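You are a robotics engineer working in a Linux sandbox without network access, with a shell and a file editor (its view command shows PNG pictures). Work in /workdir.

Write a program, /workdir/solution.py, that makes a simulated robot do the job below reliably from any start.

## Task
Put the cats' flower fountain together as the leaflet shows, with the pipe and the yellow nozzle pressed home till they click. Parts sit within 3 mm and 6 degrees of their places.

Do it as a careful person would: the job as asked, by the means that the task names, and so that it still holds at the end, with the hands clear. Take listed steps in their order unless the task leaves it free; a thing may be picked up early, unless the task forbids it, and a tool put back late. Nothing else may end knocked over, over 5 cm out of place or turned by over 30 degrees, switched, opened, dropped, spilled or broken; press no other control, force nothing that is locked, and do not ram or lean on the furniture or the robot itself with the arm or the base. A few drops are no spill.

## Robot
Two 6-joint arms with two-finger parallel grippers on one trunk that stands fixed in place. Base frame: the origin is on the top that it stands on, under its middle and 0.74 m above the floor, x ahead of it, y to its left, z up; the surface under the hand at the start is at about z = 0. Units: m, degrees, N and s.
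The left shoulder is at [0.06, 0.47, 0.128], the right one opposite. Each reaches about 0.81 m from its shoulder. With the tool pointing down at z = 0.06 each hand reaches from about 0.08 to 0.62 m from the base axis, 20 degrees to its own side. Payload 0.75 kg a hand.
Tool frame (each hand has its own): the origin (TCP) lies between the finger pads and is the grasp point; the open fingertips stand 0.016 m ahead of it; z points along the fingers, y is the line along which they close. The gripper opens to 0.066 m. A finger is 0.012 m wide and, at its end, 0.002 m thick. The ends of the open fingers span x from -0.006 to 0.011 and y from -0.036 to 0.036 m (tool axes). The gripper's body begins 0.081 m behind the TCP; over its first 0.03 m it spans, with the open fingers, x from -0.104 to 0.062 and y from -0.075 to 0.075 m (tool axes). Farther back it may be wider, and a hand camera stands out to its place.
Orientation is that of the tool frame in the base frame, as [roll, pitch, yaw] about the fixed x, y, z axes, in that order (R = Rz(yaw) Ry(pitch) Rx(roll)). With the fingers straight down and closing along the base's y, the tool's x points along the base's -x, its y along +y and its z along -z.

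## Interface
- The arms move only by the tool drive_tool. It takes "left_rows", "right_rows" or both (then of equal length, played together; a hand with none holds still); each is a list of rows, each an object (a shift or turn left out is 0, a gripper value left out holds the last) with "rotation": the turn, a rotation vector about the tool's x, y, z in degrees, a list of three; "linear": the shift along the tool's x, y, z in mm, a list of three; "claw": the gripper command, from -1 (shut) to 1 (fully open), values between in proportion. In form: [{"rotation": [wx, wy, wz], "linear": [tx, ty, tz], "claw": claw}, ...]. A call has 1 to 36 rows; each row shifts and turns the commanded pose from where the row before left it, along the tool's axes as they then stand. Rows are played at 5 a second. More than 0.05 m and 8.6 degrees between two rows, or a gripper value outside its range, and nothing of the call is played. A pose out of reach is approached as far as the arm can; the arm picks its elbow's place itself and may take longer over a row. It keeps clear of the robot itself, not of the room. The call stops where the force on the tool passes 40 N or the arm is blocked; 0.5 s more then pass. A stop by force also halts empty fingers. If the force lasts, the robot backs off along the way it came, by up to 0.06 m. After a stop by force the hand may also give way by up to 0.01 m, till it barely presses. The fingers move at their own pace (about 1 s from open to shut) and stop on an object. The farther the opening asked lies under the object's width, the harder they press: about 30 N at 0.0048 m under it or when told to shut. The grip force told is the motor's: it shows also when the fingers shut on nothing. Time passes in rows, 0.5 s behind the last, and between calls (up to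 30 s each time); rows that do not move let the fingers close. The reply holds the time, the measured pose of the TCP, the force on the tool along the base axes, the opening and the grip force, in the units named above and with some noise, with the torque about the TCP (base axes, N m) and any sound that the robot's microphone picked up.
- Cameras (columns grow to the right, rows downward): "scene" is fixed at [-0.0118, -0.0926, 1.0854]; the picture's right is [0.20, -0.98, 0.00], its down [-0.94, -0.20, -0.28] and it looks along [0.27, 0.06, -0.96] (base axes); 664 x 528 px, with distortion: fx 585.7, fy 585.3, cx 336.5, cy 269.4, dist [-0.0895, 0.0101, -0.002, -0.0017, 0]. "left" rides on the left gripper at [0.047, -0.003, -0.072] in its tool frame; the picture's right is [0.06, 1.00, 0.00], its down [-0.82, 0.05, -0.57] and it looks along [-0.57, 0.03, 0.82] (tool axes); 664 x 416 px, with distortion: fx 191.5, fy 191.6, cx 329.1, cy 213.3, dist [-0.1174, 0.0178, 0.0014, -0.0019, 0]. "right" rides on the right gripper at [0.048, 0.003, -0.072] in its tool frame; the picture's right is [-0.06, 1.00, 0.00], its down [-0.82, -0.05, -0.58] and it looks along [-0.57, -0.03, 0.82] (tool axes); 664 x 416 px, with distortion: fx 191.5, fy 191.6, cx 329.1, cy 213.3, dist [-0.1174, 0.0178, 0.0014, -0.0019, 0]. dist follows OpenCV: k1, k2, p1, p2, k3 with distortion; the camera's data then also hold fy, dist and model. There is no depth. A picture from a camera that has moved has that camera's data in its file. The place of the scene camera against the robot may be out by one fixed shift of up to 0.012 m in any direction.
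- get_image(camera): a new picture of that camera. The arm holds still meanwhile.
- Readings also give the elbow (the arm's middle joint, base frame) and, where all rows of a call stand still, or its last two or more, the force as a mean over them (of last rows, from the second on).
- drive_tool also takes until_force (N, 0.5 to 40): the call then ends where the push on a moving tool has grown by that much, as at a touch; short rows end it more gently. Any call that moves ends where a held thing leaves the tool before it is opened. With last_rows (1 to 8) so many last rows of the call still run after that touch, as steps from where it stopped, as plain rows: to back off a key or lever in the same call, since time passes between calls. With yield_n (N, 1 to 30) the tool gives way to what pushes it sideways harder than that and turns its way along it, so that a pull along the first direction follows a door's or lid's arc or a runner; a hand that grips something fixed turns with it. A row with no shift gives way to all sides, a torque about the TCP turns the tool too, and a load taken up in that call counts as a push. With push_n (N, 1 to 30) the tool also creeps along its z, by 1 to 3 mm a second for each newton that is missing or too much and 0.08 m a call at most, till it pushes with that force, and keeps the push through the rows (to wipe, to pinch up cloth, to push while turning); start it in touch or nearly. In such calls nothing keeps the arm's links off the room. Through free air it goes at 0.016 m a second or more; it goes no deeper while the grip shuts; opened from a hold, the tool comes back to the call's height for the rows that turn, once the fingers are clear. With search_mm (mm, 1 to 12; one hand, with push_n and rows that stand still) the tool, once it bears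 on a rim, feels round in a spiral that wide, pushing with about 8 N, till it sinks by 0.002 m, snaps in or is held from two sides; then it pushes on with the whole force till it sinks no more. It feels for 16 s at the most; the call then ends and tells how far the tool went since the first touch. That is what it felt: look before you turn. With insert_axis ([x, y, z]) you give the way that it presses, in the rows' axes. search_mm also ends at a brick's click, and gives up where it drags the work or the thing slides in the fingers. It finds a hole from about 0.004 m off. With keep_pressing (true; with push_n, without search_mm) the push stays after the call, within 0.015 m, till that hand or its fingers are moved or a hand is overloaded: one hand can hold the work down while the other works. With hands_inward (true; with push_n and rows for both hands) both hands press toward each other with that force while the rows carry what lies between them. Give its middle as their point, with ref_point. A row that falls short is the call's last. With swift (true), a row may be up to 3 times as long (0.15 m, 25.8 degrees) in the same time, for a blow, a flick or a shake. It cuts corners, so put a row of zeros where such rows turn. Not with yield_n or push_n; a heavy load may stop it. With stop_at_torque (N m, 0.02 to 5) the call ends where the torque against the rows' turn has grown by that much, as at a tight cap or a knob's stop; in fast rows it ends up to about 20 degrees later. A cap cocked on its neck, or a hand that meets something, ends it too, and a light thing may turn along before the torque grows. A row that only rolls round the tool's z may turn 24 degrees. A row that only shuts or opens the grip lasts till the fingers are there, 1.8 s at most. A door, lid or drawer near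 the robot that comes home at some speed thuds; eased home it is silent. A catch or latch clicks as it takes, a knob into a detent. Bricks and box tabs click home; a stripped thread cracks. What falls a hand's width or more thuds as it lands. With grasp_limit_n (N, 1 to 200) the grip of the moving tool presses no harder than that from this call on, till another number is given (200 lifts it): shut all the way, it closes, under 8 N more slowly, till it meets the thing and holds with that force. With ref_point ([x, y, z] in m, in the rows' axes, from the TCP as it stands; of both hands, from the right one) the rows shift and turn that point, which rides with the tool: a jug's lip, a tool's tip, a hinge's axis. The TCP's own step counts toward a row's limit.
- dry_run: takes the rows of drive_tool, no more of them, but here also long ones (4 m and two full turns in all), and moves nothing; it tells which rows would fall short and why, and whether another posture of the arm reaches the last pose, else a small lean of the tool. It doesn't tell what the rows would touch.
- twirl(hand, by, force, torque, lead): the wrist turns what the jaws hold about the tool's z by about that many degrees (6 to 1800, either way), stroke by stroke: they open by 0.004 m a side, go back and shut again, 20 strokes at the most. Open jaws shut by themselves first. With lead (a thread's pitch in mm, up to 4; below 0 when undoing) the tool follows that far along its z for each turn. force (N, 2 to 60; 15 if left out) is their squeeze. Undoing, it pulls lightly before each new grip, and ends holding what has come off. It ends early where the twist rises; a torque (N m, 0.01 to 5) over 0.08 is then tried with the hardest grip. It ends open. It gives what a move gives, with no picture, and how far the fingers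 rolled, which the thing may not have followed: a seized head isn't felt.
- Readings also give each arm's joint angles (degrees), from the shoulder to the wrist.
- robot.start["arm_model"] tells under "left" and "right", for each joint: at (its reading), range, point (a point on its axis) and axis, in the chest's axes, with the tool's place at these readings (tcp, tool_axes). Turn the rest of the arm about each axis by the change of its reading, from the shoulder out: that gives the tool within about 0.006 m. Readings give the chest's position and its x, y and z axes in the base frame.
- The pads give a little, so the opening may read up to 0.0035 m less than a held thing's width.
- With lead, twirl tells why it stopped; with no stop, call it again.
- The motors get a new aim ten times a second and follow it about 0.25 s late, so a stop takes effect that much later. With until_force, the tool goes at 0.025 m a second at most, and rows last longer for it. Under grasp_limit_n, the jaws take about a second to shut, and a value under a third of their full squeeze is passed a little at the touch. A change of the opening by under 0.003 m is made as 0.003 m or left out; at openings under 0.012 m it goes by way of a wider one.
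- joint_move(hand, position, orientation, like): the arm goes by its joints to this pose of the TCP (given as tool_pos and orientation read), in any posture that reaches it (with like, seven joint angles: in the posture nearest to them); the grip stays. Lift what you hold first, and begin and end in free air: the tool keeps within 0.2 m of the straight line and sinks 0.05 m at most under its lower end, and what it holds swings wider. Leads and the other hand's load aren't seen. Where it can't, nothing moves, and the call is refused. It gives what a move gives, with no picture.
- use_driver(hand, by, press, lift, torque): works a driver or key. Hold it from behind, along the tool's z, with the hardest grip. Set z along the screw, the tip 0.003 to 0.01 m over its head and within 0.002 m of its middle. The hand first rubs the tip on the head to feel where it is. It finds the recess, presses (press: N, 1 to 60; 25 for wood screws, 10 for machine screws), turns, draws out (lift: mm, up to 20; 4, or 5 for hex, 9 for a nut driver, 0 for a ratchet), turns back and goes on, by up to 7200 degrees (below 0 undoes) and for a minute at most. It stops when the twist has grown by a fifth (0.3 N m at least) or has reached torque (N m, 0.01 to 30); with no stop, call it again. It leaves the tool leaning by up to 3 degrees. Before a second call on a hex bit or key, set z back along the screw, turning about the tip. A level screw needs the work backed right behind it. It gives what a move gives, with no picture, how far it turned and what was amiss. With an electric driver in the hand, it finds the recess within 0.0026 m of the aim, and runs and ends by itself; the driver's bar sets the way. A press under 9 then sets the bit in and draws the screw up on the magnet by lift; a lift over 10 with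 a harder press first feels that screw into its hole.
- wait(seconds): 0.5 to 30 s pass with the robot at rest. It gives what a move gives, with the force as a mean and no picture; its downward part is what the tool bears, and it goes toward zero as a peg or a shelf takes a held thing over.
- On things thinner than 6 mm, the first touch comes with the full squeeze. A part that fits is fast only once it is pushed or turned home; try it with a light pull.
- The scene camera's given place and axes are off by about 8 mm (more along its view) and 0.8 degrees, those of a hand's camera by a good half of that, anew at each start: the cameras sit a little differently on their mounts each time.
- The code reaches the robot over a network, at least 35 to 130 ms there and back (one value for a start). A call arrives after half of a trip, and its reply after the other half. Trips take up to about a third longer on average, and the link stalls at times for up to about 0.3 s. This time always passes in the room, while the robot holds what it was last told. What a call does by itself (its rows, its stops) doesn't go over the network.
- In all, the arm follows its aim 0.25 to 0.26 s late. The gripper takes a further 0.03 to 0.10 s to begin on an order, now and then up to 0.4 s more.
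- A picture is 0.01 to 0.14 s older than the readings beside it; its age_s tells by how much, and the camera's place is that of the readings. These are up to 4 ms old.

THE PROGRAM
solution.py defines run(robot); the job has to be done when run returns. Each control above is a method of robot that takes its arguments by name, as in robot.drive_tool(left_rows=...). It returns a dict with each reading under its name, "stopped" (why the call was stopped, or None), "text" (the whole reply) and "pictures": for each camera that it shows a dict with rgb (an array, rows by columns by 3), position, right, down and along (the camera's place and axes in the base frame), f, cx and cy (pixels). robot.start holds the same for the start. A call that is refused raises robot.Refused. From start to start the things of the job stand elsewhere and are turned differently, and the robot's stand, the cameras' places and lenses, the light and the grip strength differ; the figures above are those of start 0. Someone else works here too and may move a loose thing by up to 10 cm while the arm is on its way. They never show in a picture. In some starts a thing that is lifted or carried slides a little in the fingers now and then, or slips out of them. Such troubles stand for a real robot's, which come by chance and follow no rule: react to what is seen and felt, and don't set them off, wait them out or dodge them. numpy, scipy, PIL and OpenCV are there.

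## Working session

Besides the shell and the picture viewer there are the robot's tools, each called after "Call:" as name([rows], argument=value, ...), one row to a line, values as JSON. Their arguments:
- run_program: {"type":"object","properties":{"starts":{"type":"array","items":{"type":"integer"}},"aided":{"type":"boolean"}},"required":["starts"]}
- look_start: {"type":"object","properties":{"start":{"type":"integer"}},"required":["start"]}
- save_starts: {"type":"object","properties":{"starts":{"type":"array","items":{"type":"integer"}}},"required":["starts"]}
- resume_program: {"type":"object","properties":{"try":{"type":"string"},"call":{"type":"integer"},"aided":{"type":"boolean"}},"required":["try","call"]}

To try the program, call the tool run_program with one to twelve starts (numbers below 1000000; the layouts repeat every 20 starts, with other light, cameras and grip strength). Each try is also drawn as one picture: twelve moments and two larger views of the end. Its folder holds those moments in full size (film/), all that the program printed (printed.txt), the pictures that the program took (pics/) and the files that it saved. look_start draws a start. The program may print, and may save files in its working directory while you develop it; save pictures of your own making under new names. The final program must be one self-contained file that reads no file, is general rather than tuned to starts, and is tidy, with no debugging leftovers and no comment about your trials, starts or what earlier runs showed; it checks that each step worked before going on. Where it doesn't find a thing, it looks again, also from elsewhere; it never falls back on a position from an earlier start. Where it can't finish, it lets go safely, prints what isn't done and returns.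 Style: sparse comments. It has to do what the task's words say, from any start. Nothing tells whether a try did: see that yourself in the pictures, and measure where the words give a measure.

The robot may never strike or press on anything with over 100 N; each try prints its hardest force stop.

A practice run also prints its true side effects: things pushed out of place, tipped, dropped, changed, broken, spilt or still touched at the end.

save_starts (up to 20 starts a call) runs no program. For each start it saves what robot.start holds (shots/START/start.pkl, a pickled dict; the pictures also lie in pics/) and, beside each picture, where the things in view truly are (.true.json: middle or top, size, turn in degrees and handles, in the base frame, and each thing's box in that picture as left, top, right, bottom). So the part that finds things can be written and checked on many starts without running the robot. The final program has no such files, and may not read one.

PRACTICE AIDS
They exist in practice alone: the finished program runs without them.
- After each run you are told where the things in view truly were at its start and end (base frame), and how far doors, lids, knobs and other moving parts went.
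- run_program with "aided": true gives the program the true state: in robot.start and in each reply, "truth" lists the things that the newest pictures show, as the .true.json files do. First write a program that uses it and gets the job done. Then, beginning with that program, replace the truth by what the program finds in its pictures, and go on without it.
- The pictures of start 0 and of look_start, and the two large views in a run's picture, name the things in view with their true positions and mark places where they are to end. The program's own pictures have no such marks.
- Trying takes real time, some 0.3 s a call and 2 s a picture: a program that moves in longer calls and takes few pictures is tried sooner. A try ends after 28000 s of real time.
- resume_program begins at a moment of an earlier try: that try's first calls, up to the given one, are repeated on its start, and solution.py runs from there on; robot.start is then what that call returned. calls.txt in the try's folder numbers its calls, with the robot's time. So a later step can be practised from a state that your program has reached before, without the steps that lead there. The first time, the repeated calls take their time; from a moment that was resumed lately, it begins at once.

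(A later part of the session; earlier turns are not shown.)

View /tmp/a.png

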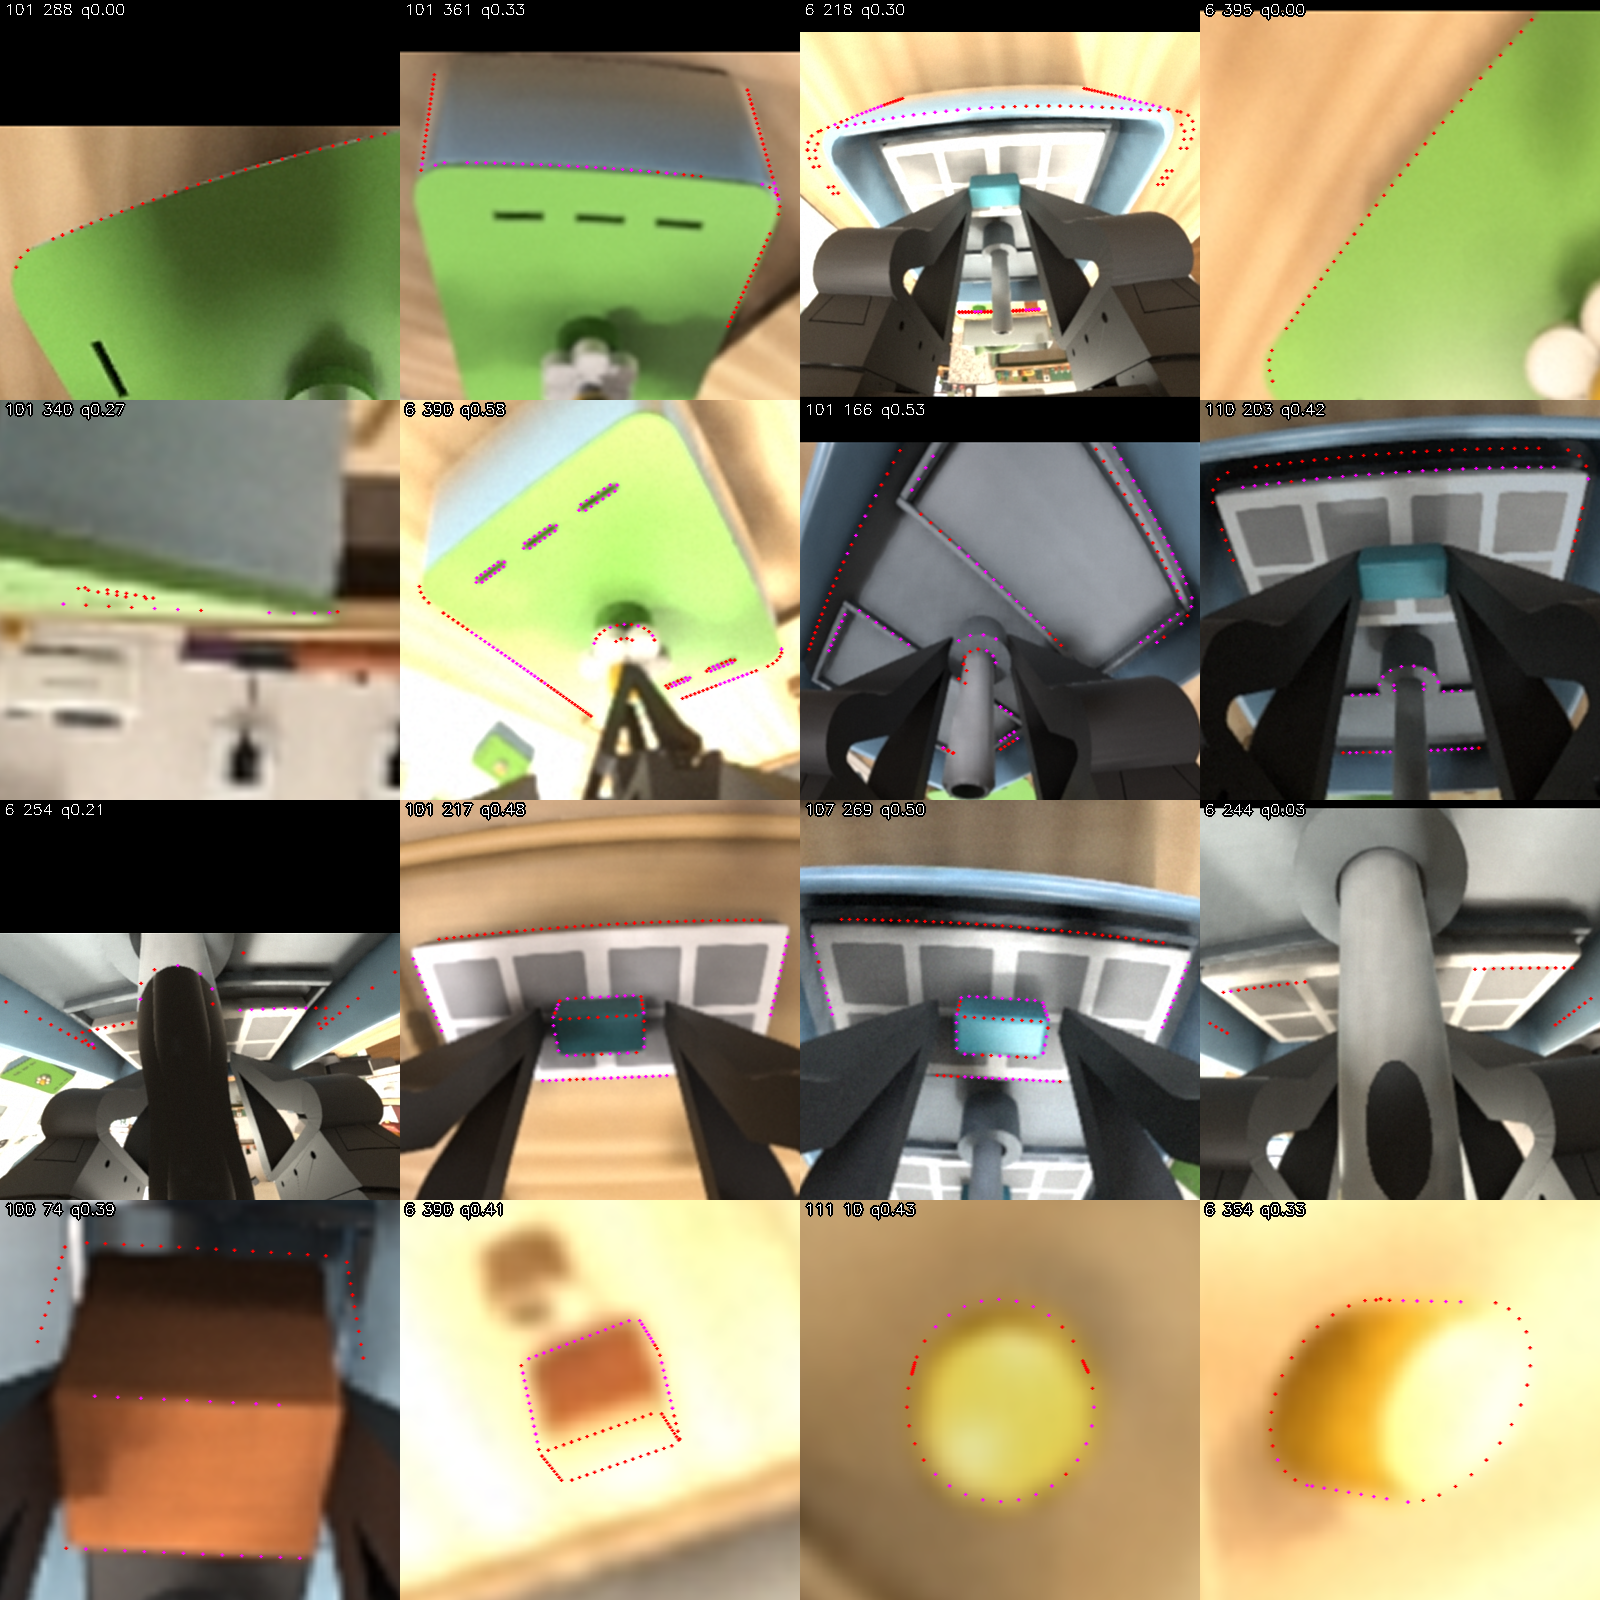

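```bash
cd /workdir && wc -l src/*.py dev/*.py && cat src/p1_shapes.py
```

```text
   279 src/p1_shapes.py
   224 src/p2_vision.py
   210 src/p3_arm.py
   193 src/p4_eyes.py
   113 src/p5_plan.py
   245 src/p6_task.py
    53 dev/base0.py
    30 dev/bench.py
     9 dev/build.py
    14 dev/c1.py
     5 dev/c10.py
    28 dev/c2.py
    28 dev/c3.py
    20 dev/c4.py
    32 dev/c5.py
    36 dev/c6.py
    31 dev/c7.py
    17 dev/c8.py
    13 dev/c9.py
   248 dev/cal.py
    25 dev/e1.py
    43 dev/e2.py
    17 dev/e3.py
    42 dev/e4.py
    23 dev/e5.py
    18 dev/ins.py
    19 dev/kin.py
    22 dev/lib.py
     9 dev/mont.py
    13 dev/plot.py
     8 dev/sh.py
    31 dev/snap.py
    24 dev/t1.py
    47 dev/t2.py
    11 dev/t3.py
    23 dev/t4.py
    19 dev/t5.py
    17 dev/t6.py
     8 dev/tt.py
    18 dev/vw.py
   102 dev/wrap.py
    45 dev/x_cheat.py
  2412 total
"""Puts the flower fountain together: pump, sponge, pipe, holder, filters, cover, flower, nozzle.

Lengths are in mm. One Kalman filter holds the arms' errors, the cameras' mounts and the parts'
poses; it is fed by fitting the parts' edges in the pictures.
"""
import functools
import itertools

import cv2
import numpy as np
from scipy.spatial.distance import cdist
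from scipy.spatial.transform import Rotation

DEG = np.pi / 180
X, Y, Z = np.eye(3)
ONE = np.eye(4)
norm = np.linalg.norm


class Trouble(Exception):
    """A step that didn't work."""


# ---------------------------------------------------------------- geometry

def pose(rotation, place):
    T = np.eye(4)
    T[:3, :3], T[:3, 3] = rotation, place
    return T


def shift(x=0.0, y=0.0, z=0.0):
    return pose(np.eye(3), (x, y, z))


def spin(vector):
    return cv2.Rodrigues(np.array(vector, float))[0]


def turn(axis, degrees):
    return pose(spin(axis * degrees * DEG), 0)


def as_pose(twist):
    return pose(spin(twist[3:]), twist[:3])


def as_poses(twists):
    T = np.tile(ONE, (len(twists), 1, 1))
    T[:, :3, :3], T[:, :3, 3] = Rotation.from_rotvec(twists[:, 3:]).as_matrix(), twists[:, :3]
    return T


def as_twist(T):
    return np.concatenate([T[:3, 3], Rotation.from_matrix(T[:3, :3]).as_rotvec()])


def inv(T):
    return pose(T[:3, :3].T, -T[:3, :3].T @ T[:3, 3])


def carry(T, points):
    return points @ T[:3, :3].T + T[:3, 3]


def skew(v):
    return np.array([[0, -v[2], v[1]], [v[2], 0, -v[0]], [-v[1], v[0], 0]])


def adjoint(T):
    A = np.zeros((6, 6))
    A[:3, :3] = A[3:, 3:] = T[:3, :3]
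    A[:3, 3:] = skew(T[:3, 3]) @ T[:3, :3]
    return A


def wrap(angle, period=360):
    return (angle + period / 2) % period - period / 2


def yaw_of(T):
    return np.arctan2(T[1, 0] - T[0, 1], T[0, 0] + T[1, 1]) / DEG


def tilt_of(T):
    return np.arccos(np.clip(T[2, 2], -1, 1)) / DEG


def level(T):
    return shift(*T[:3, 3]) @ turn(Z, yaw_of(T))


def angle_about(axis, a, b):
    return np.arctan2(axis @ skew(a) @ b, a @ b - (axis @ a) * (axis @ b))


def spread(across, up, tilt, yaw):
    return np.array([across, across, up, tilt * DEG, tilt * DEG, yaw * DEG])


# ---------------------------------------------------------------- shapes

# Log colour as (red - green, blue - green, green), and how far each may stray.
COLOURS = {
    'blue': ((-0.20, 0.11, 5.2), (0.14, 0.14, 1.0)),
    'green': ((-0.30, -0.72, 5.4), (0.22, 0.35, 1.0)),
    'teal': ((-0.50, 0.02, 5.3), (0.24, 0.20, 1.0)),
    'orange': ((0.50, -0.55, 5.1), (0.17, 0.25, 1.0)),
    'yellow': ((0.06, -1.00, 5.5), (0.20, 0.40, 1.0)),
    'grey': ((0.00, -0.02, 5.4), (0.14, 0.17, 0.9)),
    'white': ((0.02, -0.05, 5.6), (0.16, 0.18, 0.5)),
    'slate': ((0.00, 0.00, 4.15), (0.13, 0.16, 0.7)),
}
KEYS = list(COLOURS) + ['dark', 'light', 'any']


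class Block:
    """An upright prism with rounded corners, hollow if it has a wall.

    Its edges, by letter: t top outline against what lies behind, c crease of the top, b bottom
    outline, v sides, o whole top outline, f and n its far and near half. The key tells what lies
    inside them.
    """

    def __init__(self, half, radius, heights, edges='', key='any', at=(0, 0), wall=0, solid=True, trust=1):
        self.half, self.radius, self.heights, self.trust = np.array(half, float), radius, heights, trust
        self.kinds, self.key, self.at, self.wall, self.solid = edges, key, np.array(at, float), wall, solid
        angles = np.arange(24) * 15 * DEG
        sides = np.column_stack([np.cos(angles), np.sin(angles), np.zeros(24)])
        self.normals = np.vstack([sides, Z, -Z])
        reach = sides[:, :2] @ self.at + abs(sides[:, :2]) @ (self.half - radius) + radius
        self.offsets = np.concatenate([reach, [heights[1], -heights[0]]])

    def outline(self, pitch):
        """Points round the block and their outward normals, anticlockwise."""
        points, normals = [], []
        core = self.half - self.radius
        corners = [core * s for s in ((1, 1), (-1, 1), (-1, -1), (1, -1))]
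        for k, corner in enumerate(corners):
            count = max(3, round(self.radius * np.pi / 2 / pitch)) if self.radius else 0
            for angle in (k + (np.arange(count) + 0.5) / max(count, 1)) * np.pi / 2:
                normals.append([np.cos(angle), np.sin(angle), 0])
                points.append(corner + self.radius * np.array(normals[-1][:2]))
            side = corners[(k + 1) % 4] - corner
            count = round(norm(side) / pitch)
            for t in 0.04 + 0.92 * (np.arange(count) + 0.5) / max(count, 1):
                normals.append([(0, 1, 0), (-1, 0, 0), (0, -1, 0), (1, 0, 0)][k])
                points.append(corner + t * side + self.radius * np.array(normals[-1][:2]))
        return np.column_stack([np.array(points) + self.at, np.zeros(len(points))]), np.array(normals, float)

    def edges(self, pitch):
        """Rows of point, tangent, two directions from which it shows, key and trust."""
        low, high = self.heights
        key, plain = KEYS.index(self.key), KEYS.index('any')
        rows = []
        for p, n in zip(*self.outline(pitch)):
            t, top, foot = skew(Z) @ n, p + high * Z, p + low * Z
            cases = {'t': [(top, t, Z, -n, key), (top, -t, n, -Z, key)], 'c': [(top, t, Z, n, plain)],
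                     'b': [(foot, t, n, Z, key), (foot, -t, -Z, -n, key)], 'o': [(top, t, Z, Z, key)],
                     'f': [(top, t, Z, -n, key)], 'n': [(top, t, Z, n, key)], 'v': []}
            rows += [case for kind in self.kinds for case in cases[kind]]
        if 'v' in self.kinds:
            step = 20 if self.radius else 90
            count = max(3, round((high - low) / pitch))
            for angle in np.arange(step / 2, 360, step):
                a, n, b = (turn(Z, angle + k * step / 2)[:3, 0] for k in (-1, 0, 1))
                p = np.append(self.at + np.sign(n[:2].round(6)) * (self.half - self.radius), 0) + self.radius * n
                for z in low + (high - low) * (np.arange(count) + 0.5) / count:
                    rows += [(p + z * Z, Z, a, -b, key), (p + z * Z, -Z, b, -a, key)]
        return np.array([np.hstack([*row, self.trust]) for row in rows]).reshape(-1, 14)

    def hides(self, points, eye):
        toward = (eye - points) @ self.normals.T
        toward[abs(toward) < 1e-9] = 1e-9
        room = self.offsets - 0.5 - points @ self.normals.T

        def span(room):
            t = room / toward
            return np.where(toward < 0, t, 0).max(1).clip(0), np.where(toward > 0, t, 1).min(1)

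        enter, leave = span(room)
        if not self.wall:
            return enter < leave
        first, last = span(room + np.concatenate([np.full(24, 1 - self.wall), [1e3, 0]]))
        return (enter < leave) & ((first > enter + 1e-6) | (last < leave - 1e-6))

    def distance(self, points):
        d = abs(points[:, :2] - self.at) - (self.half - self.radius)
        flat = norm(d.clip(0), axis=1) + d.max(1).clip(None, 0) - self.radius
        if self.wall:
            flat = np.maximum(flat, -flat - self.wall)
        tall = np.maximum(points[:, 2] - self.heights[1], self.heights[0] - points[:, 2])
        return np.hypot(flat.clip(0), tall.clip(0)) + np.maximum(flat, tall).clip(None, 0)


def disc(radius, heights, *args, **options):
    return Block((radius, radius), radius, heights, *args, **options)


def hole(radius, height, at=(0, 0)):
    return disc(radius, (height, height), 'o', 'dark', at=at, solid=False)


def fence(x, half, height):
    return [Block(np.add(half, grow), 0, (height, height), edges, key, at=(x, 0), solid=False, trust=0.4)
            for grow, edges, key in ((0, 'f', 'dark'), (2.2, 'n', 'light'))]


class Shape:
    def __init__(self, blocks, colour, anchor, period, pitch=2.5, keep=None):
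        """`anchor`: height and size of a patch of its colour; `period`: the turn that leaves it alike."""
        self.colour, self.anchor, self.period = colour, anchor, period
        self.solids = [block for block in blocks if block.solid]
        self.blocks, self.pitch = blocks, pitch
        edges = np.vstack([block.edges(pitch) for block in blocks])
        self.edges = edges if keep is None else edges[keep(edges)]
        self.hull = np.vstack([block.outline(10)[0] + z * Z for block in self.solids for z in block.heights])
        self.height = self.hull[:, 2].max()
        self.middle = self.height / 2 * Z
        self.size = norm(self.hull - self.middle, axis=1).max()

    def hides(self, points, eye):
        return np.any([block.hides(points, eye) for block in self.solids], axis=0)

    def distance(self, points):
        return np.min([block.distance(points) for block in self.solids], axis=0)


SHAPES = {
    'basin': Shape([Block((100, 80), 15.3, (0, 85), 'tcv', 'blue', wall=3), Block((97, 77), 12.3, (85, 85), 'f', 'dark', solid=False),
                    *fence(8, (21.2, 18.2), 13.2), *fence(46.8, (12.1, 18.2), 13.2)], 'blue', (45, 70), 360, 4),
    'cover': Shape([Block((100, 80), 16.3, (7, 10.2), 't', 'green'), disc(19, (10, 28), 'c'), hole(7, 28),
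                    Block((95, 75), 12, (0, 7)),
                    *[Block((1.9, 11), 0, (10.2, 10.2), 'o', 'dark', at=at, solid=False)
                      for at in itertools.product((-78.2, 78.2), (-36.1, 0, 36.1))]], 'green', (10, 70), 180, 4),
    'holder': Shape([Block((93.5, 73.5), 13, (0, 3.9), 'tb', 'grey'), disc(13.6, (4, 27), 'c'), hole(7, 27),
                     *fence(-56.5, (29.2, 61.2), 9), *fence(56.5, (29.2, 61.2), 9)], 'grey', (4, 65), 180, 5),
    'filter': Shape([Block((28, 60), 0, (0, 8.5), 'tb', 'white'),
                     Block((6.5, 13.5), 0, (8.5, 23.5), 'tbcv', 'teal')], 'teal', (20, 7), 180, 3),
    'pump': Shape([Block((20, 17), 0, (0, 30), 'tcv', 'slate'), disc(10, (30, 41), 'o', 'light', at=(-8, 0)),
                   hole(6.5, 41, (-8, 0))], 'slate', (22, 14), 360),
    'sponge': Shape([Block((11, 17), 0, (0, 30), 'tbcv', 'orange')], 'orange', (20, 10), 180),
    'flower': Shape([*[disc(9.5, (13, 17), 't', 'white', at=turn(Z, a)[:2, 0] * 18.6) for a in range(0, 360, 60)],
                     disc(10, (0, 18)), hole(6.6, 18)], 'white', (17, 22), 60,
                    keep=lambda edges: abs(np.hypot(edges[:, 0], edges[:, 1]) - 13) > 5.5),
    'nozzle': Shape([disc(10.8, (0, 14), 'tbv', 'yellow'), disc(6, (14, 18))], 'yellow', (10, 7), 0, 2),
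    'pipe': Shape([disc(6.1, (0, 98), 'tbv', 'grey'), hole(3.9, 98)], 'grey', (65, 5), 0),
    'tray': Shape([Block((145, 145), 0, (0, 25), 'b', 'dark', wall=5),
                   *[Block((half, half), 0, (z, z), edges, key, solid=False)
                     for half, z, edges, key in ((141, 18, 'f', 'dark'), (141, 5, 'f', 'light'), (145, 18, 'n', 'light'))]],
                  None, (0, 0), 90, 10),
}


def finger_lines(width, side):
    """The end of a finger, its inner edge and its outer edge, each by two points in the tool frame."""
    lines = np.array([[(8.2, 0, 16), (-1.6, 0, 16)], [(-1.6, 0, 16), (-21.85, 5.7, -40)],
                      [(19.7, 25.7, -40), (8.2, 2, 16)]])
    return (lines + width / 2 * Y) * (1, side, 1)


def finger_edges(width):
    rows = []
    for side in (1, -1):
        for (a, b), span in zip(finger_lines(width, side), ((0.2, 0.8, 5), (0.08, 0.7, 14), (0.55, 0.95, 14))):
            rows += [np.hstack([a + t * (b - a), side * (b - a) / norm(b - a), -Z, -Z, KEYS.index('dark'), 1])
                     for t in np.linspace(*span)]
    return np.array(rows)


@functools.lru_cache
def hand_points(width):
    """Points on the fingers, on the gripper's body and on its camera, in the tool frame."""
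    fingers = [(x, side * (width / 2 + y), 16 - back)
               for back in (0, 5, 10, 16, 23, 31, 40, 50, 62, 76) for side in (1, -1)
               for x in (8.2 + 0.21 * back, 3, -1.6 - 0.36 * back) for y in (0, 2 + 0.42 * back)]
    body = itertools.product(np.linspace(-104, 25, 9), np.linspace(-75, 75, 11), (-81, -111))
    camera = itertools.product((38, 52, 66), (-22, -7, 7, 22), (-66, -83, -100))
    return np.array(fingers + list(body) + list(camera))
```

```bash
cd /workdir && cat src/p2_vision.py
```

```text
# ---------------------------------------------------------------- pictures

def sample(image, uv, mode=cv2.INTER_LINEAR):
    uv = uv.astype(np.float32)
    return cv2.remap(image, uv[..., 0], uv[..., 1], mode, borderMode=cv2.BORDER_REPLICATE)


def likeness(rgb, key):
    """How much each colour is the key's, so that it falls across an edge from inside to outside."""
    log = np.log(rgb.clip(0) + 10)
    green = log[..., 1]
    if KEYS[key] in ('dark', 'light'):
        return green * (-1.6 if KEYS[key] == 'dark' else 1.6)
    mean, stray = COLOURS[KEYS[key]]
    parts = (log[..., 0] - green, log[..., 2] - green, green)
    return np.exp(-0.5 * sum(((part - m) / s) ** 2 for part, m, s in zip(parts, mean, stray)))


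class Picture:
    def __init__(self, shot):
        self.rgb = cv2.GaussianBlur(shot['rgb'].astype(np.float32), (0, 0), 0.6)
        self.focal, self.centre = np.array([shot['f'], shot['fy']]), np.array([shot['cx'], shot['cy']])
        self.lens = np.array(shot['dist'], float)
        axes = np.column_stack([shot['right'], shot['down'], shot['along']])
        self.pose = pose(Rotation.from_matrix(axes).as_matrix(), np.array(shot['position']) * 1000)
        self.clear = np.zeros(self.rgb.shape[:2], np.uint8)
        self.clear[3:-3, 3:-3] = 1
        self.cache = {}

    def project(self, points):
        depth = np.maximum(points[..., 2], 1)
        x, y = (points[..., 0] / depth).clip(-2.6, 2.6), (points[..., 1] / depth).clip(-2.6, 2.6)
        k1, k2, p1, p2, k3 = self.lens.tolist()
        r = x * x + y * y
        gain = 1 + r * (k1 + r * (k2 + r * k3))
        u = x * gain + 2 * p1 * x * y + p2 * (r + 2 * x * x)
        v = y * gain + 2 * p2 * x * y + p1 * (r + 2 * y * y)
        return np.stack([u, v], -1) * self.focal + self.centre

    def rays(self, uv):
        flat = cv2.undistortPointsIter(((uv - self.centre) / self.focal)[:, None], np.eye(3), self.lens,
                                       None, None, (cv2.TERM_CRITERIA_COUNT, 40, 0))
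        return np.column_stack([flat[:, 0], np.ones(len(uv))])

    def mask_fingers(self, tool, width):
        rows, columns = self.clear.shape
        for side in (1, -1):
            end, inner, outer = finger_lines(width, side)
            uv = self.project(carry(tool, np.array([outer.mean(0), end[0], end[1], inner[1]])))
            border = columns if uv[0, 0] > uv[1, 0] else 0
            corners = np.vstack([uv, [uv[3, 0], rows], [border, rows], [border, uv[0, 1] - 4]]).astype(np.int32)
            cv2.fillPoly(self.clear, [corners], 0)
            cv2.polylines(self.clear, [corners], True, 0, 7)

    def shows(self, points):
        uv = self.project(points).round().astype(int).clip(0, np.array(self.clear.shape[::-1]) - 1)
        return (self.clear[uv[..., 1], uv[..., 0]] > 0) & (points[..., 2] > 15)

    def trace(self, points, tangents):
        """Edge points in the picture, and their outward normals there."""
        uv = self.project(points)
        along = self.project(points + 0.2 * tangents) - uv
        return uv, along[..., ::-1] * (-1, 1) / np.sqrt((along ** 2).sum(-1, keepdims=True) + 1e-12)

    def likeness(self, key):
        if key not in self.cache:
            self.cache[key] = likeness(self.rgb, key)
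        return self.cache[key]

    def slope(self, key, blur):
        if (key, blur) not in self.cache:
            soft = cv2.GaussianBlur(self.likeness(key), (0, 0), blur)
            scale = -2.5 * np.hypot(blur, 1) / 8
            self.cache[key, blur] = cv2.merge([cv2.Sobel(soft, -1, k, 1 - k, scale=scale) for k in (1, 0)])
        return self.cache[key, blur]

    def scores(self, edges, poses, blur):
        """For each pose of a shape before the camera: how well its edges meet the picture's."""
        R, t = poses[:, :3, :3].astype(np.float32), poses[:, None, :3, 3].astype(np.float32)
        edges = edges.astype(np.float32)
        points, tangents = edges[:, 0:3] @ R.transpose(0, 2, 1) + t, edges[:, 3:6] @ R.transpose(0, 2, 1)
        eye = -(t @ R)[:, 0]
        facing = np.all([eye @ edges[:, k:k + 3].T > (edges[:, k:k + 3] * edges[:, :3]).sum(1) for k in (6, 9)], 0)
        uv, normals = self.trace(points, tangents)
        fall = np.zeros(facing.shape)
        for key in np.unique(edges[:, 12]):
            some = edges[:, 12] == key
            fall[:, some] = (sample(self.slope(int(key), blur), uv[:, some]) * normals[:, some]).sum(-1)
        return (fall.clip(-0.2, 0.45) * (facing & self.shows(points))).sum(1) / (facing.sum(1) + 3)

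    def find_edges(self, uv, normals, keys, reach):
        """How far along each normal the picture's edge lies, and how much that counts."""
        steps = np.arange(-reach - 2, reach + 2.1, 0.5)
        line = uv[:, None] + steps[None, :, None] * normals[:, None]
        aside = (normals[:, ::-1] * (1, -1))[:, None]
        rgb = sum(sample(self.rgb, line + k * aside, cv2.INTER_CUBIC) for k in (-1, 0, 1)) / 3
        slope = norm(rgb[:, 5:-3] - rgb[:, 3:-5], axis=2)
        gate = np.ones_like(slope)
        for key in set(keys.astype(int)) - {KEYS.index('any')}:
            like = likeness(rgb[keys == key], key)
            gate[keys == key] = ((like[:, 1:-7] - like[:, 7:-1]) / 0.2).clip(0, 1)
        steps = steps[4:-4]
        peak = np.zeros_like(slope)
        peak[:, 1:-1] = (slope[:, 1:-1] >= slope[:, 2:]) & (slope[:, 1:-1] > np.maximum(slope[:, :-2], 4))
        merit = peak * np.sqrt(slope) * gate * np.exp(-(steps / reach) ** 2)
        i, j = np.arange(len(uv)), merit.argmax(1).clip(1, len(steps) - 2)
        a, b, c = slope[i, j - 1], slope[i, j], slope[i, j + 1]
        offset = steps[j] + 0.25 * (a - c) / np.minimum(a - 2 * b + c, -1e-6)
        return offset.clip(-reach, reach), peak[i, j] * gate[i, j] * np.minimum(1, b / 12)


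class Fit:
    """A shape's pose before a camera, refined from `start` by its edges under a Gaussian prior."""

    def __init__(self, picture, visible, start, expected, covariance):
        self.pose, self.quality, self.count = start, 0.0, 0
        prior = np.linalg.inv(covariance)
        for reach in (4, 3, 2, 2):
            edges = visible(self.pose)
            if len(edges) < 12:
                return
            uv, normals = picture.trace(carry(self.pose, edges[:, :3]), edges[:, 3:6] @ self.pose[:3, :3].T)
            offset, weight = picture.find_edges(uv, normals, edges[:, 12], reach)
            found = uv + offset[:, None] * normals
            # Points closer together than a few pixels don't err independently.
            share = min(1.0, 2 * np.pi * np.sqrt(uv.var(0).sum()) / (2.5 * len(uv)))
            for _ in range(2):
                points = carry(self.pose, edges[:, :3])
                here = picture.project(points)
                miss = ((found - here) * normals).sum(1)
                pull = np.column_stack([((picture.project(points + 0.01 * axis) - here) * normals).sum(1) * 100
                                        for axis in self.pose[:3, :3].T])
                J = np.column_stack([pull, np.cross(edges[:, :3], pull)])
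                w = share * (weight * edges[:, 13]) ** 2 / (1 + (miss / (0.2 * reach)) ** 2) / 0.4 ** 2
                # Blur moves all edges of one kind outward or inward a little.
                kinds = edges[:, 12:13] == np.unique(edges[:, 12])
                blurred = (kinds.T * w) / (kinds.T @ w + 1 / 0.25 ** 2)[:, None]
                weighted = (J - kinds @ (blurred @ J)).T * w
                self.information, force = weighted @ J, weighted @ miss
                error = as_twist(inv(expected) @ self.pose)
                change = np.linalg.solve(self.information + prior, force - prior @ error)
                self.pose = self.pose @ as_pose(change)
                self.force = force - self.information @ change
        self.edges, self.met = edges, (abs(miss) < 0.8) & (weight > 0.3)
        self.quality, self.count, self.miss = np.average(self.met, weights=edges[:, 13]), len(edges), miss
        self.surprise = np.sqrt(error @ prior @ error)


# ---------------------------------------------------------------- estimation

class Frame:
    """A pose against a parent frame, with six places in the filter for its error."""

    def __init__(self, belief, parent, T, sigma):
        self.belief, self.parent, self.T = belief, parent, T
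        self.slot = belief.add(self, sigma)

    def locate(self):
        """The pose in the world, and the twist that each error of the filter gives it."""
        W, J = self.parent.locate() if self.parent else (ONE, np.zeros((6, len(self.belief.P))))
        W = W @ self.T
        J[:, self.slot] += adjoint(W)
        return W, J

    @property
    def world(self):
        return self.parent.world @ self.T if self.parent else self.T

    def against(self, other):
        (W, J), (V, K) = self.locate(), other.locate() if other else (ONE, 0)
        return inv(V) @ W, adjoint(inv(W)) @ (J - K)

    def correct(self, change):
        self.T = self.T @ as_pose(change)

    def loosen(self, sigma):
        self.belief.P[self.slot, self.slot] += np.diag(np.square(sigma))

    def reset(self, parent, T, sigma):
        self.parent, self.T = parent, T
        self.belief.P[self.slot], self.belief.P[:, self.slot] = 0, 0
        self.loosen(sigma)

    def attach(self, parent):
        T, H = self.against(parent)
        A = np.eye(len(self.belief.P))
        A[self.slot] = H
        self.parent, self.T, self.belief.P = parent, T, A @ self.belief.P @ A.T


class Belief:
    def __init__(self):
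        self.P, self.frames = np.zeros((0, 0)), []

    def add(self, frame, sigma):
        count = len(self.P)
        self.P = np.pad(self.P, (0, len(sigma)))
        self.P[count:, count:] = np.diag(np.square(sigma))
        self.frames.append(frame)
        return slice(count, len(self.P))

    def expect(self, frame, camera):
        T, H = frame.against(camera)
        return T, H @ self.P @ H.T

    def fuse(self, frame, camera, measured, information, force, floor):
        done = np.zeros(len(self.P))
        for _ in range(3):
            T, H = frame.against(camera)
            gain = self.P @ H.T @ np.linalg.inv(information @ (H @ self.P @ H.T + floor) + np.eye(6))
            change = gain @ (force - information @ (as_twist(inv(measured) @ T) - H @ done)) - done
            done += change
            for each in self.frames:
                each.correct(change[each.slot])
        self.P = self.P - gain @ information @ H @ self.P
        self.P = (self.P + self.P.T) / 2


class Part(Frame):
    def __init__(self, belief, name):
        super().__init__(belief, None, ONE, np.zeros(6))
        self.name, self.shape, self.known = name, SHAPES[name], False
```

```bash
cd /workdir && cat src/p3_arm.py
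```

```text
# ---------------------------------------------------------------- arms

class Joints(Frame):
    """The joints of an arm. Its errors are six offsets and the sag of the middle four."""

    def __init__(self, belief, start, name):
        model, chest = start['arm_model'][name], np.array(start['chest position']) * 1000
        used = [0, 1, 3, 4, 5, 6]
        self.zero, self.limits = np.array(model['at'])[used] * DEG, np.array(model['range'])[used] * DEG
        self.points, self.axes = np.array(model['point'])[used] * 1000 + chest, np.array(model['axis'])[used]
        self.axes /= norm(self.axes, axis=1)[:, None]
        self.tool = pose(Rotation.from_matrix(np.transpose(model['tool_axes'])).as_matrix(),
                         np.array(model['tcp']) * 1000 + chest)
        self.shoulder, self.wrist = self.points[1], carry(inv(self.tool), self.points[4])
        self.upper, self.fore = self.points[2] - self.shoulder, self.points[4] - self.points[2]
        self.error = np.array([0, 0, 0, 0, 0, 0, -0.4, -1, 0, 0]) * DEG
        self.q = self.zero
        base = Frame(belief, None, ONE, spread(4, 4, 0.35, 0.35))
        super().__init__(belief, base, self.tool, np.array([1, 1, 2, 2.5, 2.5, 2.5, 0.6, 0.8, 0.5, 0.5]) * DEG)

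    def forward(self, q):
        """The tool's pose, and the twist of each joint."""
        T, twists = ONE, np.zeros((6, 6))
        for k, (point, axis) in enumerate(zip(self.points, self.axes)):
            twists[3:, k] = T[:3, :3] @ axis
            twists[:3, k] = skew(carry(T, point)) @ twists[3:, k]
            R = spin(axis * (q[k] - self.zero[k]))
            T = T @ pose(R, point - R @ point)
        return T @ self.tool, twists

    def inverse(self, T):
        """The joint angles with the elbow up and the wrist bent down, and how near to a limit they are."""
        axes, q = self.axes, np.zeros(6)
        target = carry(T, self.wrist) - self.shoulder
        a, b = norm(self.upper), norm(self.fore)
        bend = np.arccos(np.clip((target @ target - a * a - b * b) / (2 * a * b), -1, 0.9999))
        q[2] = bend - angle_about(axes[2], self.upper, self.fore)
        q[0] = angle_about(axes[0], skew(axes[1]) @ Z, target)
        R = spin(axes[0] * q[0])
        q[1] = angle_about(axes[1], self.upper + spin(axes[2] * q[2]) @ self.fore, R.T @ target)
        R = (R @ spin(axes[1] * (q[1] + q[2]))).T @ T[:3, :3] @ self.tool[:3, :3].T
        fore, last = self.fore / b, axes[5] * np.sign(axes[5] @ self.tool[:3, 2])
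        q[4] = np.arccos(np.clip(fore @ R @ last, -1, 1)) - angle_about(axes[4], fore, last)
        q[3] = angle_about(axes[3], spin(axes[4] * q[4]) @ last, R @ last)
        R = (spin(axes[3] * q[3]) @ spin(axes[4] * q[4])).T @ R
        q[5] = angle_about(axes[5], self.tool[:3, 0], R @ self.tool[:3, 0])
        q = wrap(q + self.zero, 2 * np.pi)
        room = np.minimum(q - self.limits[:, 0], self.limits[:, 1] - q).min()
        return q, min(room, bend - 12 * DEG, q[4] - 12 * DEG, 100 * DEG - abs(q[3])) / DEG

    def bent(self, q):
        T, twists = self.forward(q)
        lever = (twists[:3] + skew(T[:3, 3]).T @ twists[3:])[2] / 400
        spring = np.hstack([np.eye(6), np.diag(lever)[:, 1:5]])
        T, twists = self.forward(q + spring @ self.error)
        return T, twists @ spring

    def set(self, q):
        self.q = q
        self.T, self.twists = self.bent(q)

    def correct(self, change):
        self.error = self.error + change
        self.set(self.q)

    def locate(self):
        W, J = self.parent.locate()
        J[:, self.slot] += adjoint(W) @ self.twists
        return W @ self.T, J


def between(A, B, t):
    change = as_twist(inv(A) @ B)
    return pose(A[:3, :3] @ spin(change[3:] * t), A[:3, 3] + t * (B[:3, 3] - A[:3, 3]))


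def row(A, B):
    change = as_twist(inv(A) @ B)
    return {'linear': change[:3].tolist(), 'rotation': (change[3:] / DEG).tolist()}


class Arm:
    PLAY = np.array([0.3, 0.55, 0.5, 0.1, 0.1, 0.3]) * DEG
    STIFFNESS = np.array([250, 250, 300, 45, 45, 20]) * 1000.0
    DRIFT = spread(0.35, 0.35, 0.1, 0.1)

    def __init__(self, robot, belief, name, on_reply):
        self.robot, self.name, self.on_reply = robot, name, on_reply
        self.joints = Joints(belief, robot.start, name)
        self.tool = Frame(belief, self.joints, ONE, self.DRIFT)
        self.side = np.sign(self.joints.shoulder[1])
        self.read(robot.start)
        self.aim, self.bias = self.joints.q, np.zeros(6)
        self.mount = inv(self.reading) @ Picture(robot.start['pictures'][name]).pose
        self.camera = Frame(belief, self.tool, self.mount, spread(3.5, 3.5, 0.4, 0.4))
        self.camera.name, self.camera.arm = name, self
        self.load = None

    def read(self, reply):
        get = lambda key: np.array(reply[f'{self.name}_{key}'])
        self.width, self.force = float(get('width')) * 1000, get('force')
        self.now_at(pose(Rotation.from_euler('xyz', get('orientation'), degrees=True).as_matrix(),
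                         get('tool_pos') * 1000))

    def now_at(self, reading):
        """Takes a reading; what the arm's model leaves unexplained changes as it moves."""
        before, self.reading = self.joints.T, reading
        self.joints.set(self.joints.inverse(reading)[0])
        moved = as_twist(inv(before) @ self.joints.T)
        keep = np.exp(-(norm(moved[:3]) + 100 * norm(moved[3:])) / 150)
        P, slot = self.tool.belief.P, self.tool.slot
        P[slot] *= keep
        P[:, slot] *= keep
        self.tool.T = as_pose(keep * as_twist(self.tool.T))
        self.tool.loosen(self.DRIFT * np.sqrt(1 - keep ** 2))

    def angles(self, goal):
        """The joint readings at which the tool truly has this pose, and their room to the limits."""
        goal = inv(self.joints.parent.world) @ goal @ inv(self.tool.T)
        reading = goal @ inv(self.joints.T) @ self.reading
        for _ in range(3):
            q, room = self.joints.inverse(reading)
            reading = goal @ inv(self.joints.bent(q)[0]) @ self.joints.forward(q)[0]
        return self.joints.inverse(reading)

    def balls(self, tool=None, q=None):
        """Centres and radii of balls that cover the hand and the arm."""
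        tool, q = (self.tool.world, self.joints.q) if tool is None else (tool, q)
        joints = self.joints
        change = (q - joints.zero)[:, None] * joints.axes
        elbow = joints.shoulder + spin(change[0]) @ spin(change[1]) @ joints.upper
        corners = [joints.shoulder, elbow, carry(tool, joints.wrist), carry(tool, -125 * Z)]
        links = np.vstack([np.linspace(a, b, 8) for a, b in zip(corners, corners[1:])])
        hand = hand_points(self.width)
        radii = np.interp(hand[:, 2], (-80, 16), (13, 2.5))
        return np.vstack([carry(tool, hand), links]), np.concatenate([radii, np.full(len(links), 45)])

    def drive(self, rows, **options):
        for first in range(0, len(rows), 36):
            reply = self.robot.drive_tool(**{self.name + '_rows': rows[first:first + 36]}, **options)
            self.on_reply(reply)
            if reply['stopped']:
                self.aim = self.joints.q
                break
        return reply

    def follow(self, path, touching=False, force=None):
        """Moves through joint angles, leading each joint by its friction's play."""
        start = here = self.joints.q
        slack, rows = np.zeros(6), []
        before = self.joints.forward(self.aim)[0]
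        for q in path:
            moving = abs(q - here) > 0.04 * DEG
            slack = np.where(moving, np.sign(q - here) * self.PLAY, slack)
            here = np.where(moving, q, here)
            self.aim = here + slack + self.bias
            if force is not None:
                T, twists = self.joints.forward(q)
                self.aim = self.aim + force @ (twists[:3] + skew(T[:3, 3]).T @ twists[3:]) / self.STIFFNESS
            after = self.joints.forward(self.aim)[0]
            change = as_twist(inv(before) @ after)
            count = int(max(norm(change[:3]) / 45, norm(change[3:]) / (8.3 * DEG))) + 1
            poses = [between(before, after, k / count) for k in range(count + 1)]
            rows += [row(a, b) for a, b in zip(poses, poses[1:])]
            before = after
        reply = self.drive(rows + [{}, {}])
        if not reply['stopped'] and not touching:
            gain = np.interp(abs(here - start).max() / DEG, (1, 15), (0.4, 1))
            self.bias = np.clip(self.bias + gain * (here - self.joints.q), -2 * DEG, 2 * DEG)
        return reply

    def slide(self, goal, pace=8, **options):
        """Moves the tool along a straight line, by about `pace` a row."""
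        start = self.tool.world
        change = as_twist(inv(start) @ goal)
        count = int((norm(change[:3]) + 100 * norm(change[3:])) / pace) + 1
        return self.follow([self.angles(between(start, goal, (k + 1) / count))[0] for k in range(count)], **options)

    def settle(self, goal, within=1.0, point=np.zeros(3), tries=3):
        for _ in range(tries):
            miss = carry(self.tool.world, point) - carry(goal, point)
            if norm(miss * (1, 1, 0.6)) < within and norm(as_twist(inv(goal) @ self.tool.world)[3:]) < within * DEG:
                break
            self.slide(goal)

    def route(self, start, goal):
        """Poses on the way: the wrist goes straight while the tool turns about the vertical."""
        joints = self.joints
        q0, q1 = joints.inverse(start)[0], joints.inverse(goal)[0]
        turns = (q1 - q0)[[0, 5]] @ np.sign(joints.axes[[0, 5], 2]) / DEG
        yaw = turns + wrap(yaw_of(goal @ inv(start)) - turns)
        wrists = carry(start, joints.wrist), carry(goal, joints.wrist)
        length = max(norm(wrists[1] - wrists[0]) / 32, norm(goal[:3, 3] - start[:3, 3]) / 32, abs(yaw) / 5.5,
                     norm(as_twist(inv(start) @ goal)[3:]) / (5.5 * DEG))
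        poses = []
        for t in np.linspace(0, 1, int(length) + 4)[1:]:
            t = t - 0.4 * np.sin(2 * np.pi * t) / (2 * np.pi)
            T = turn(Z, t * yaw) @ between(start, turn(Z, -yaw) @ goal, t)
            poses.append(pose(T[:3, :3], wrists[0] + t * (wrists[1] - wrists[0]) - T[:3, :3] @ joints.wrist))
        return poses

    def travel(self, goal):
        reply = self.follow([self.angles(T)[0] for T in self.route(self.tool.world, goal)])
        if reply['stopped']:
            raise Trouble(f'the {self.name} arm was stopped: {reply["stopped"]}')

    def grip(self, width):
        self.drive([{'claw': float(np.clip(width / 33 - 1, -1, 1))}, {}, {}])
```

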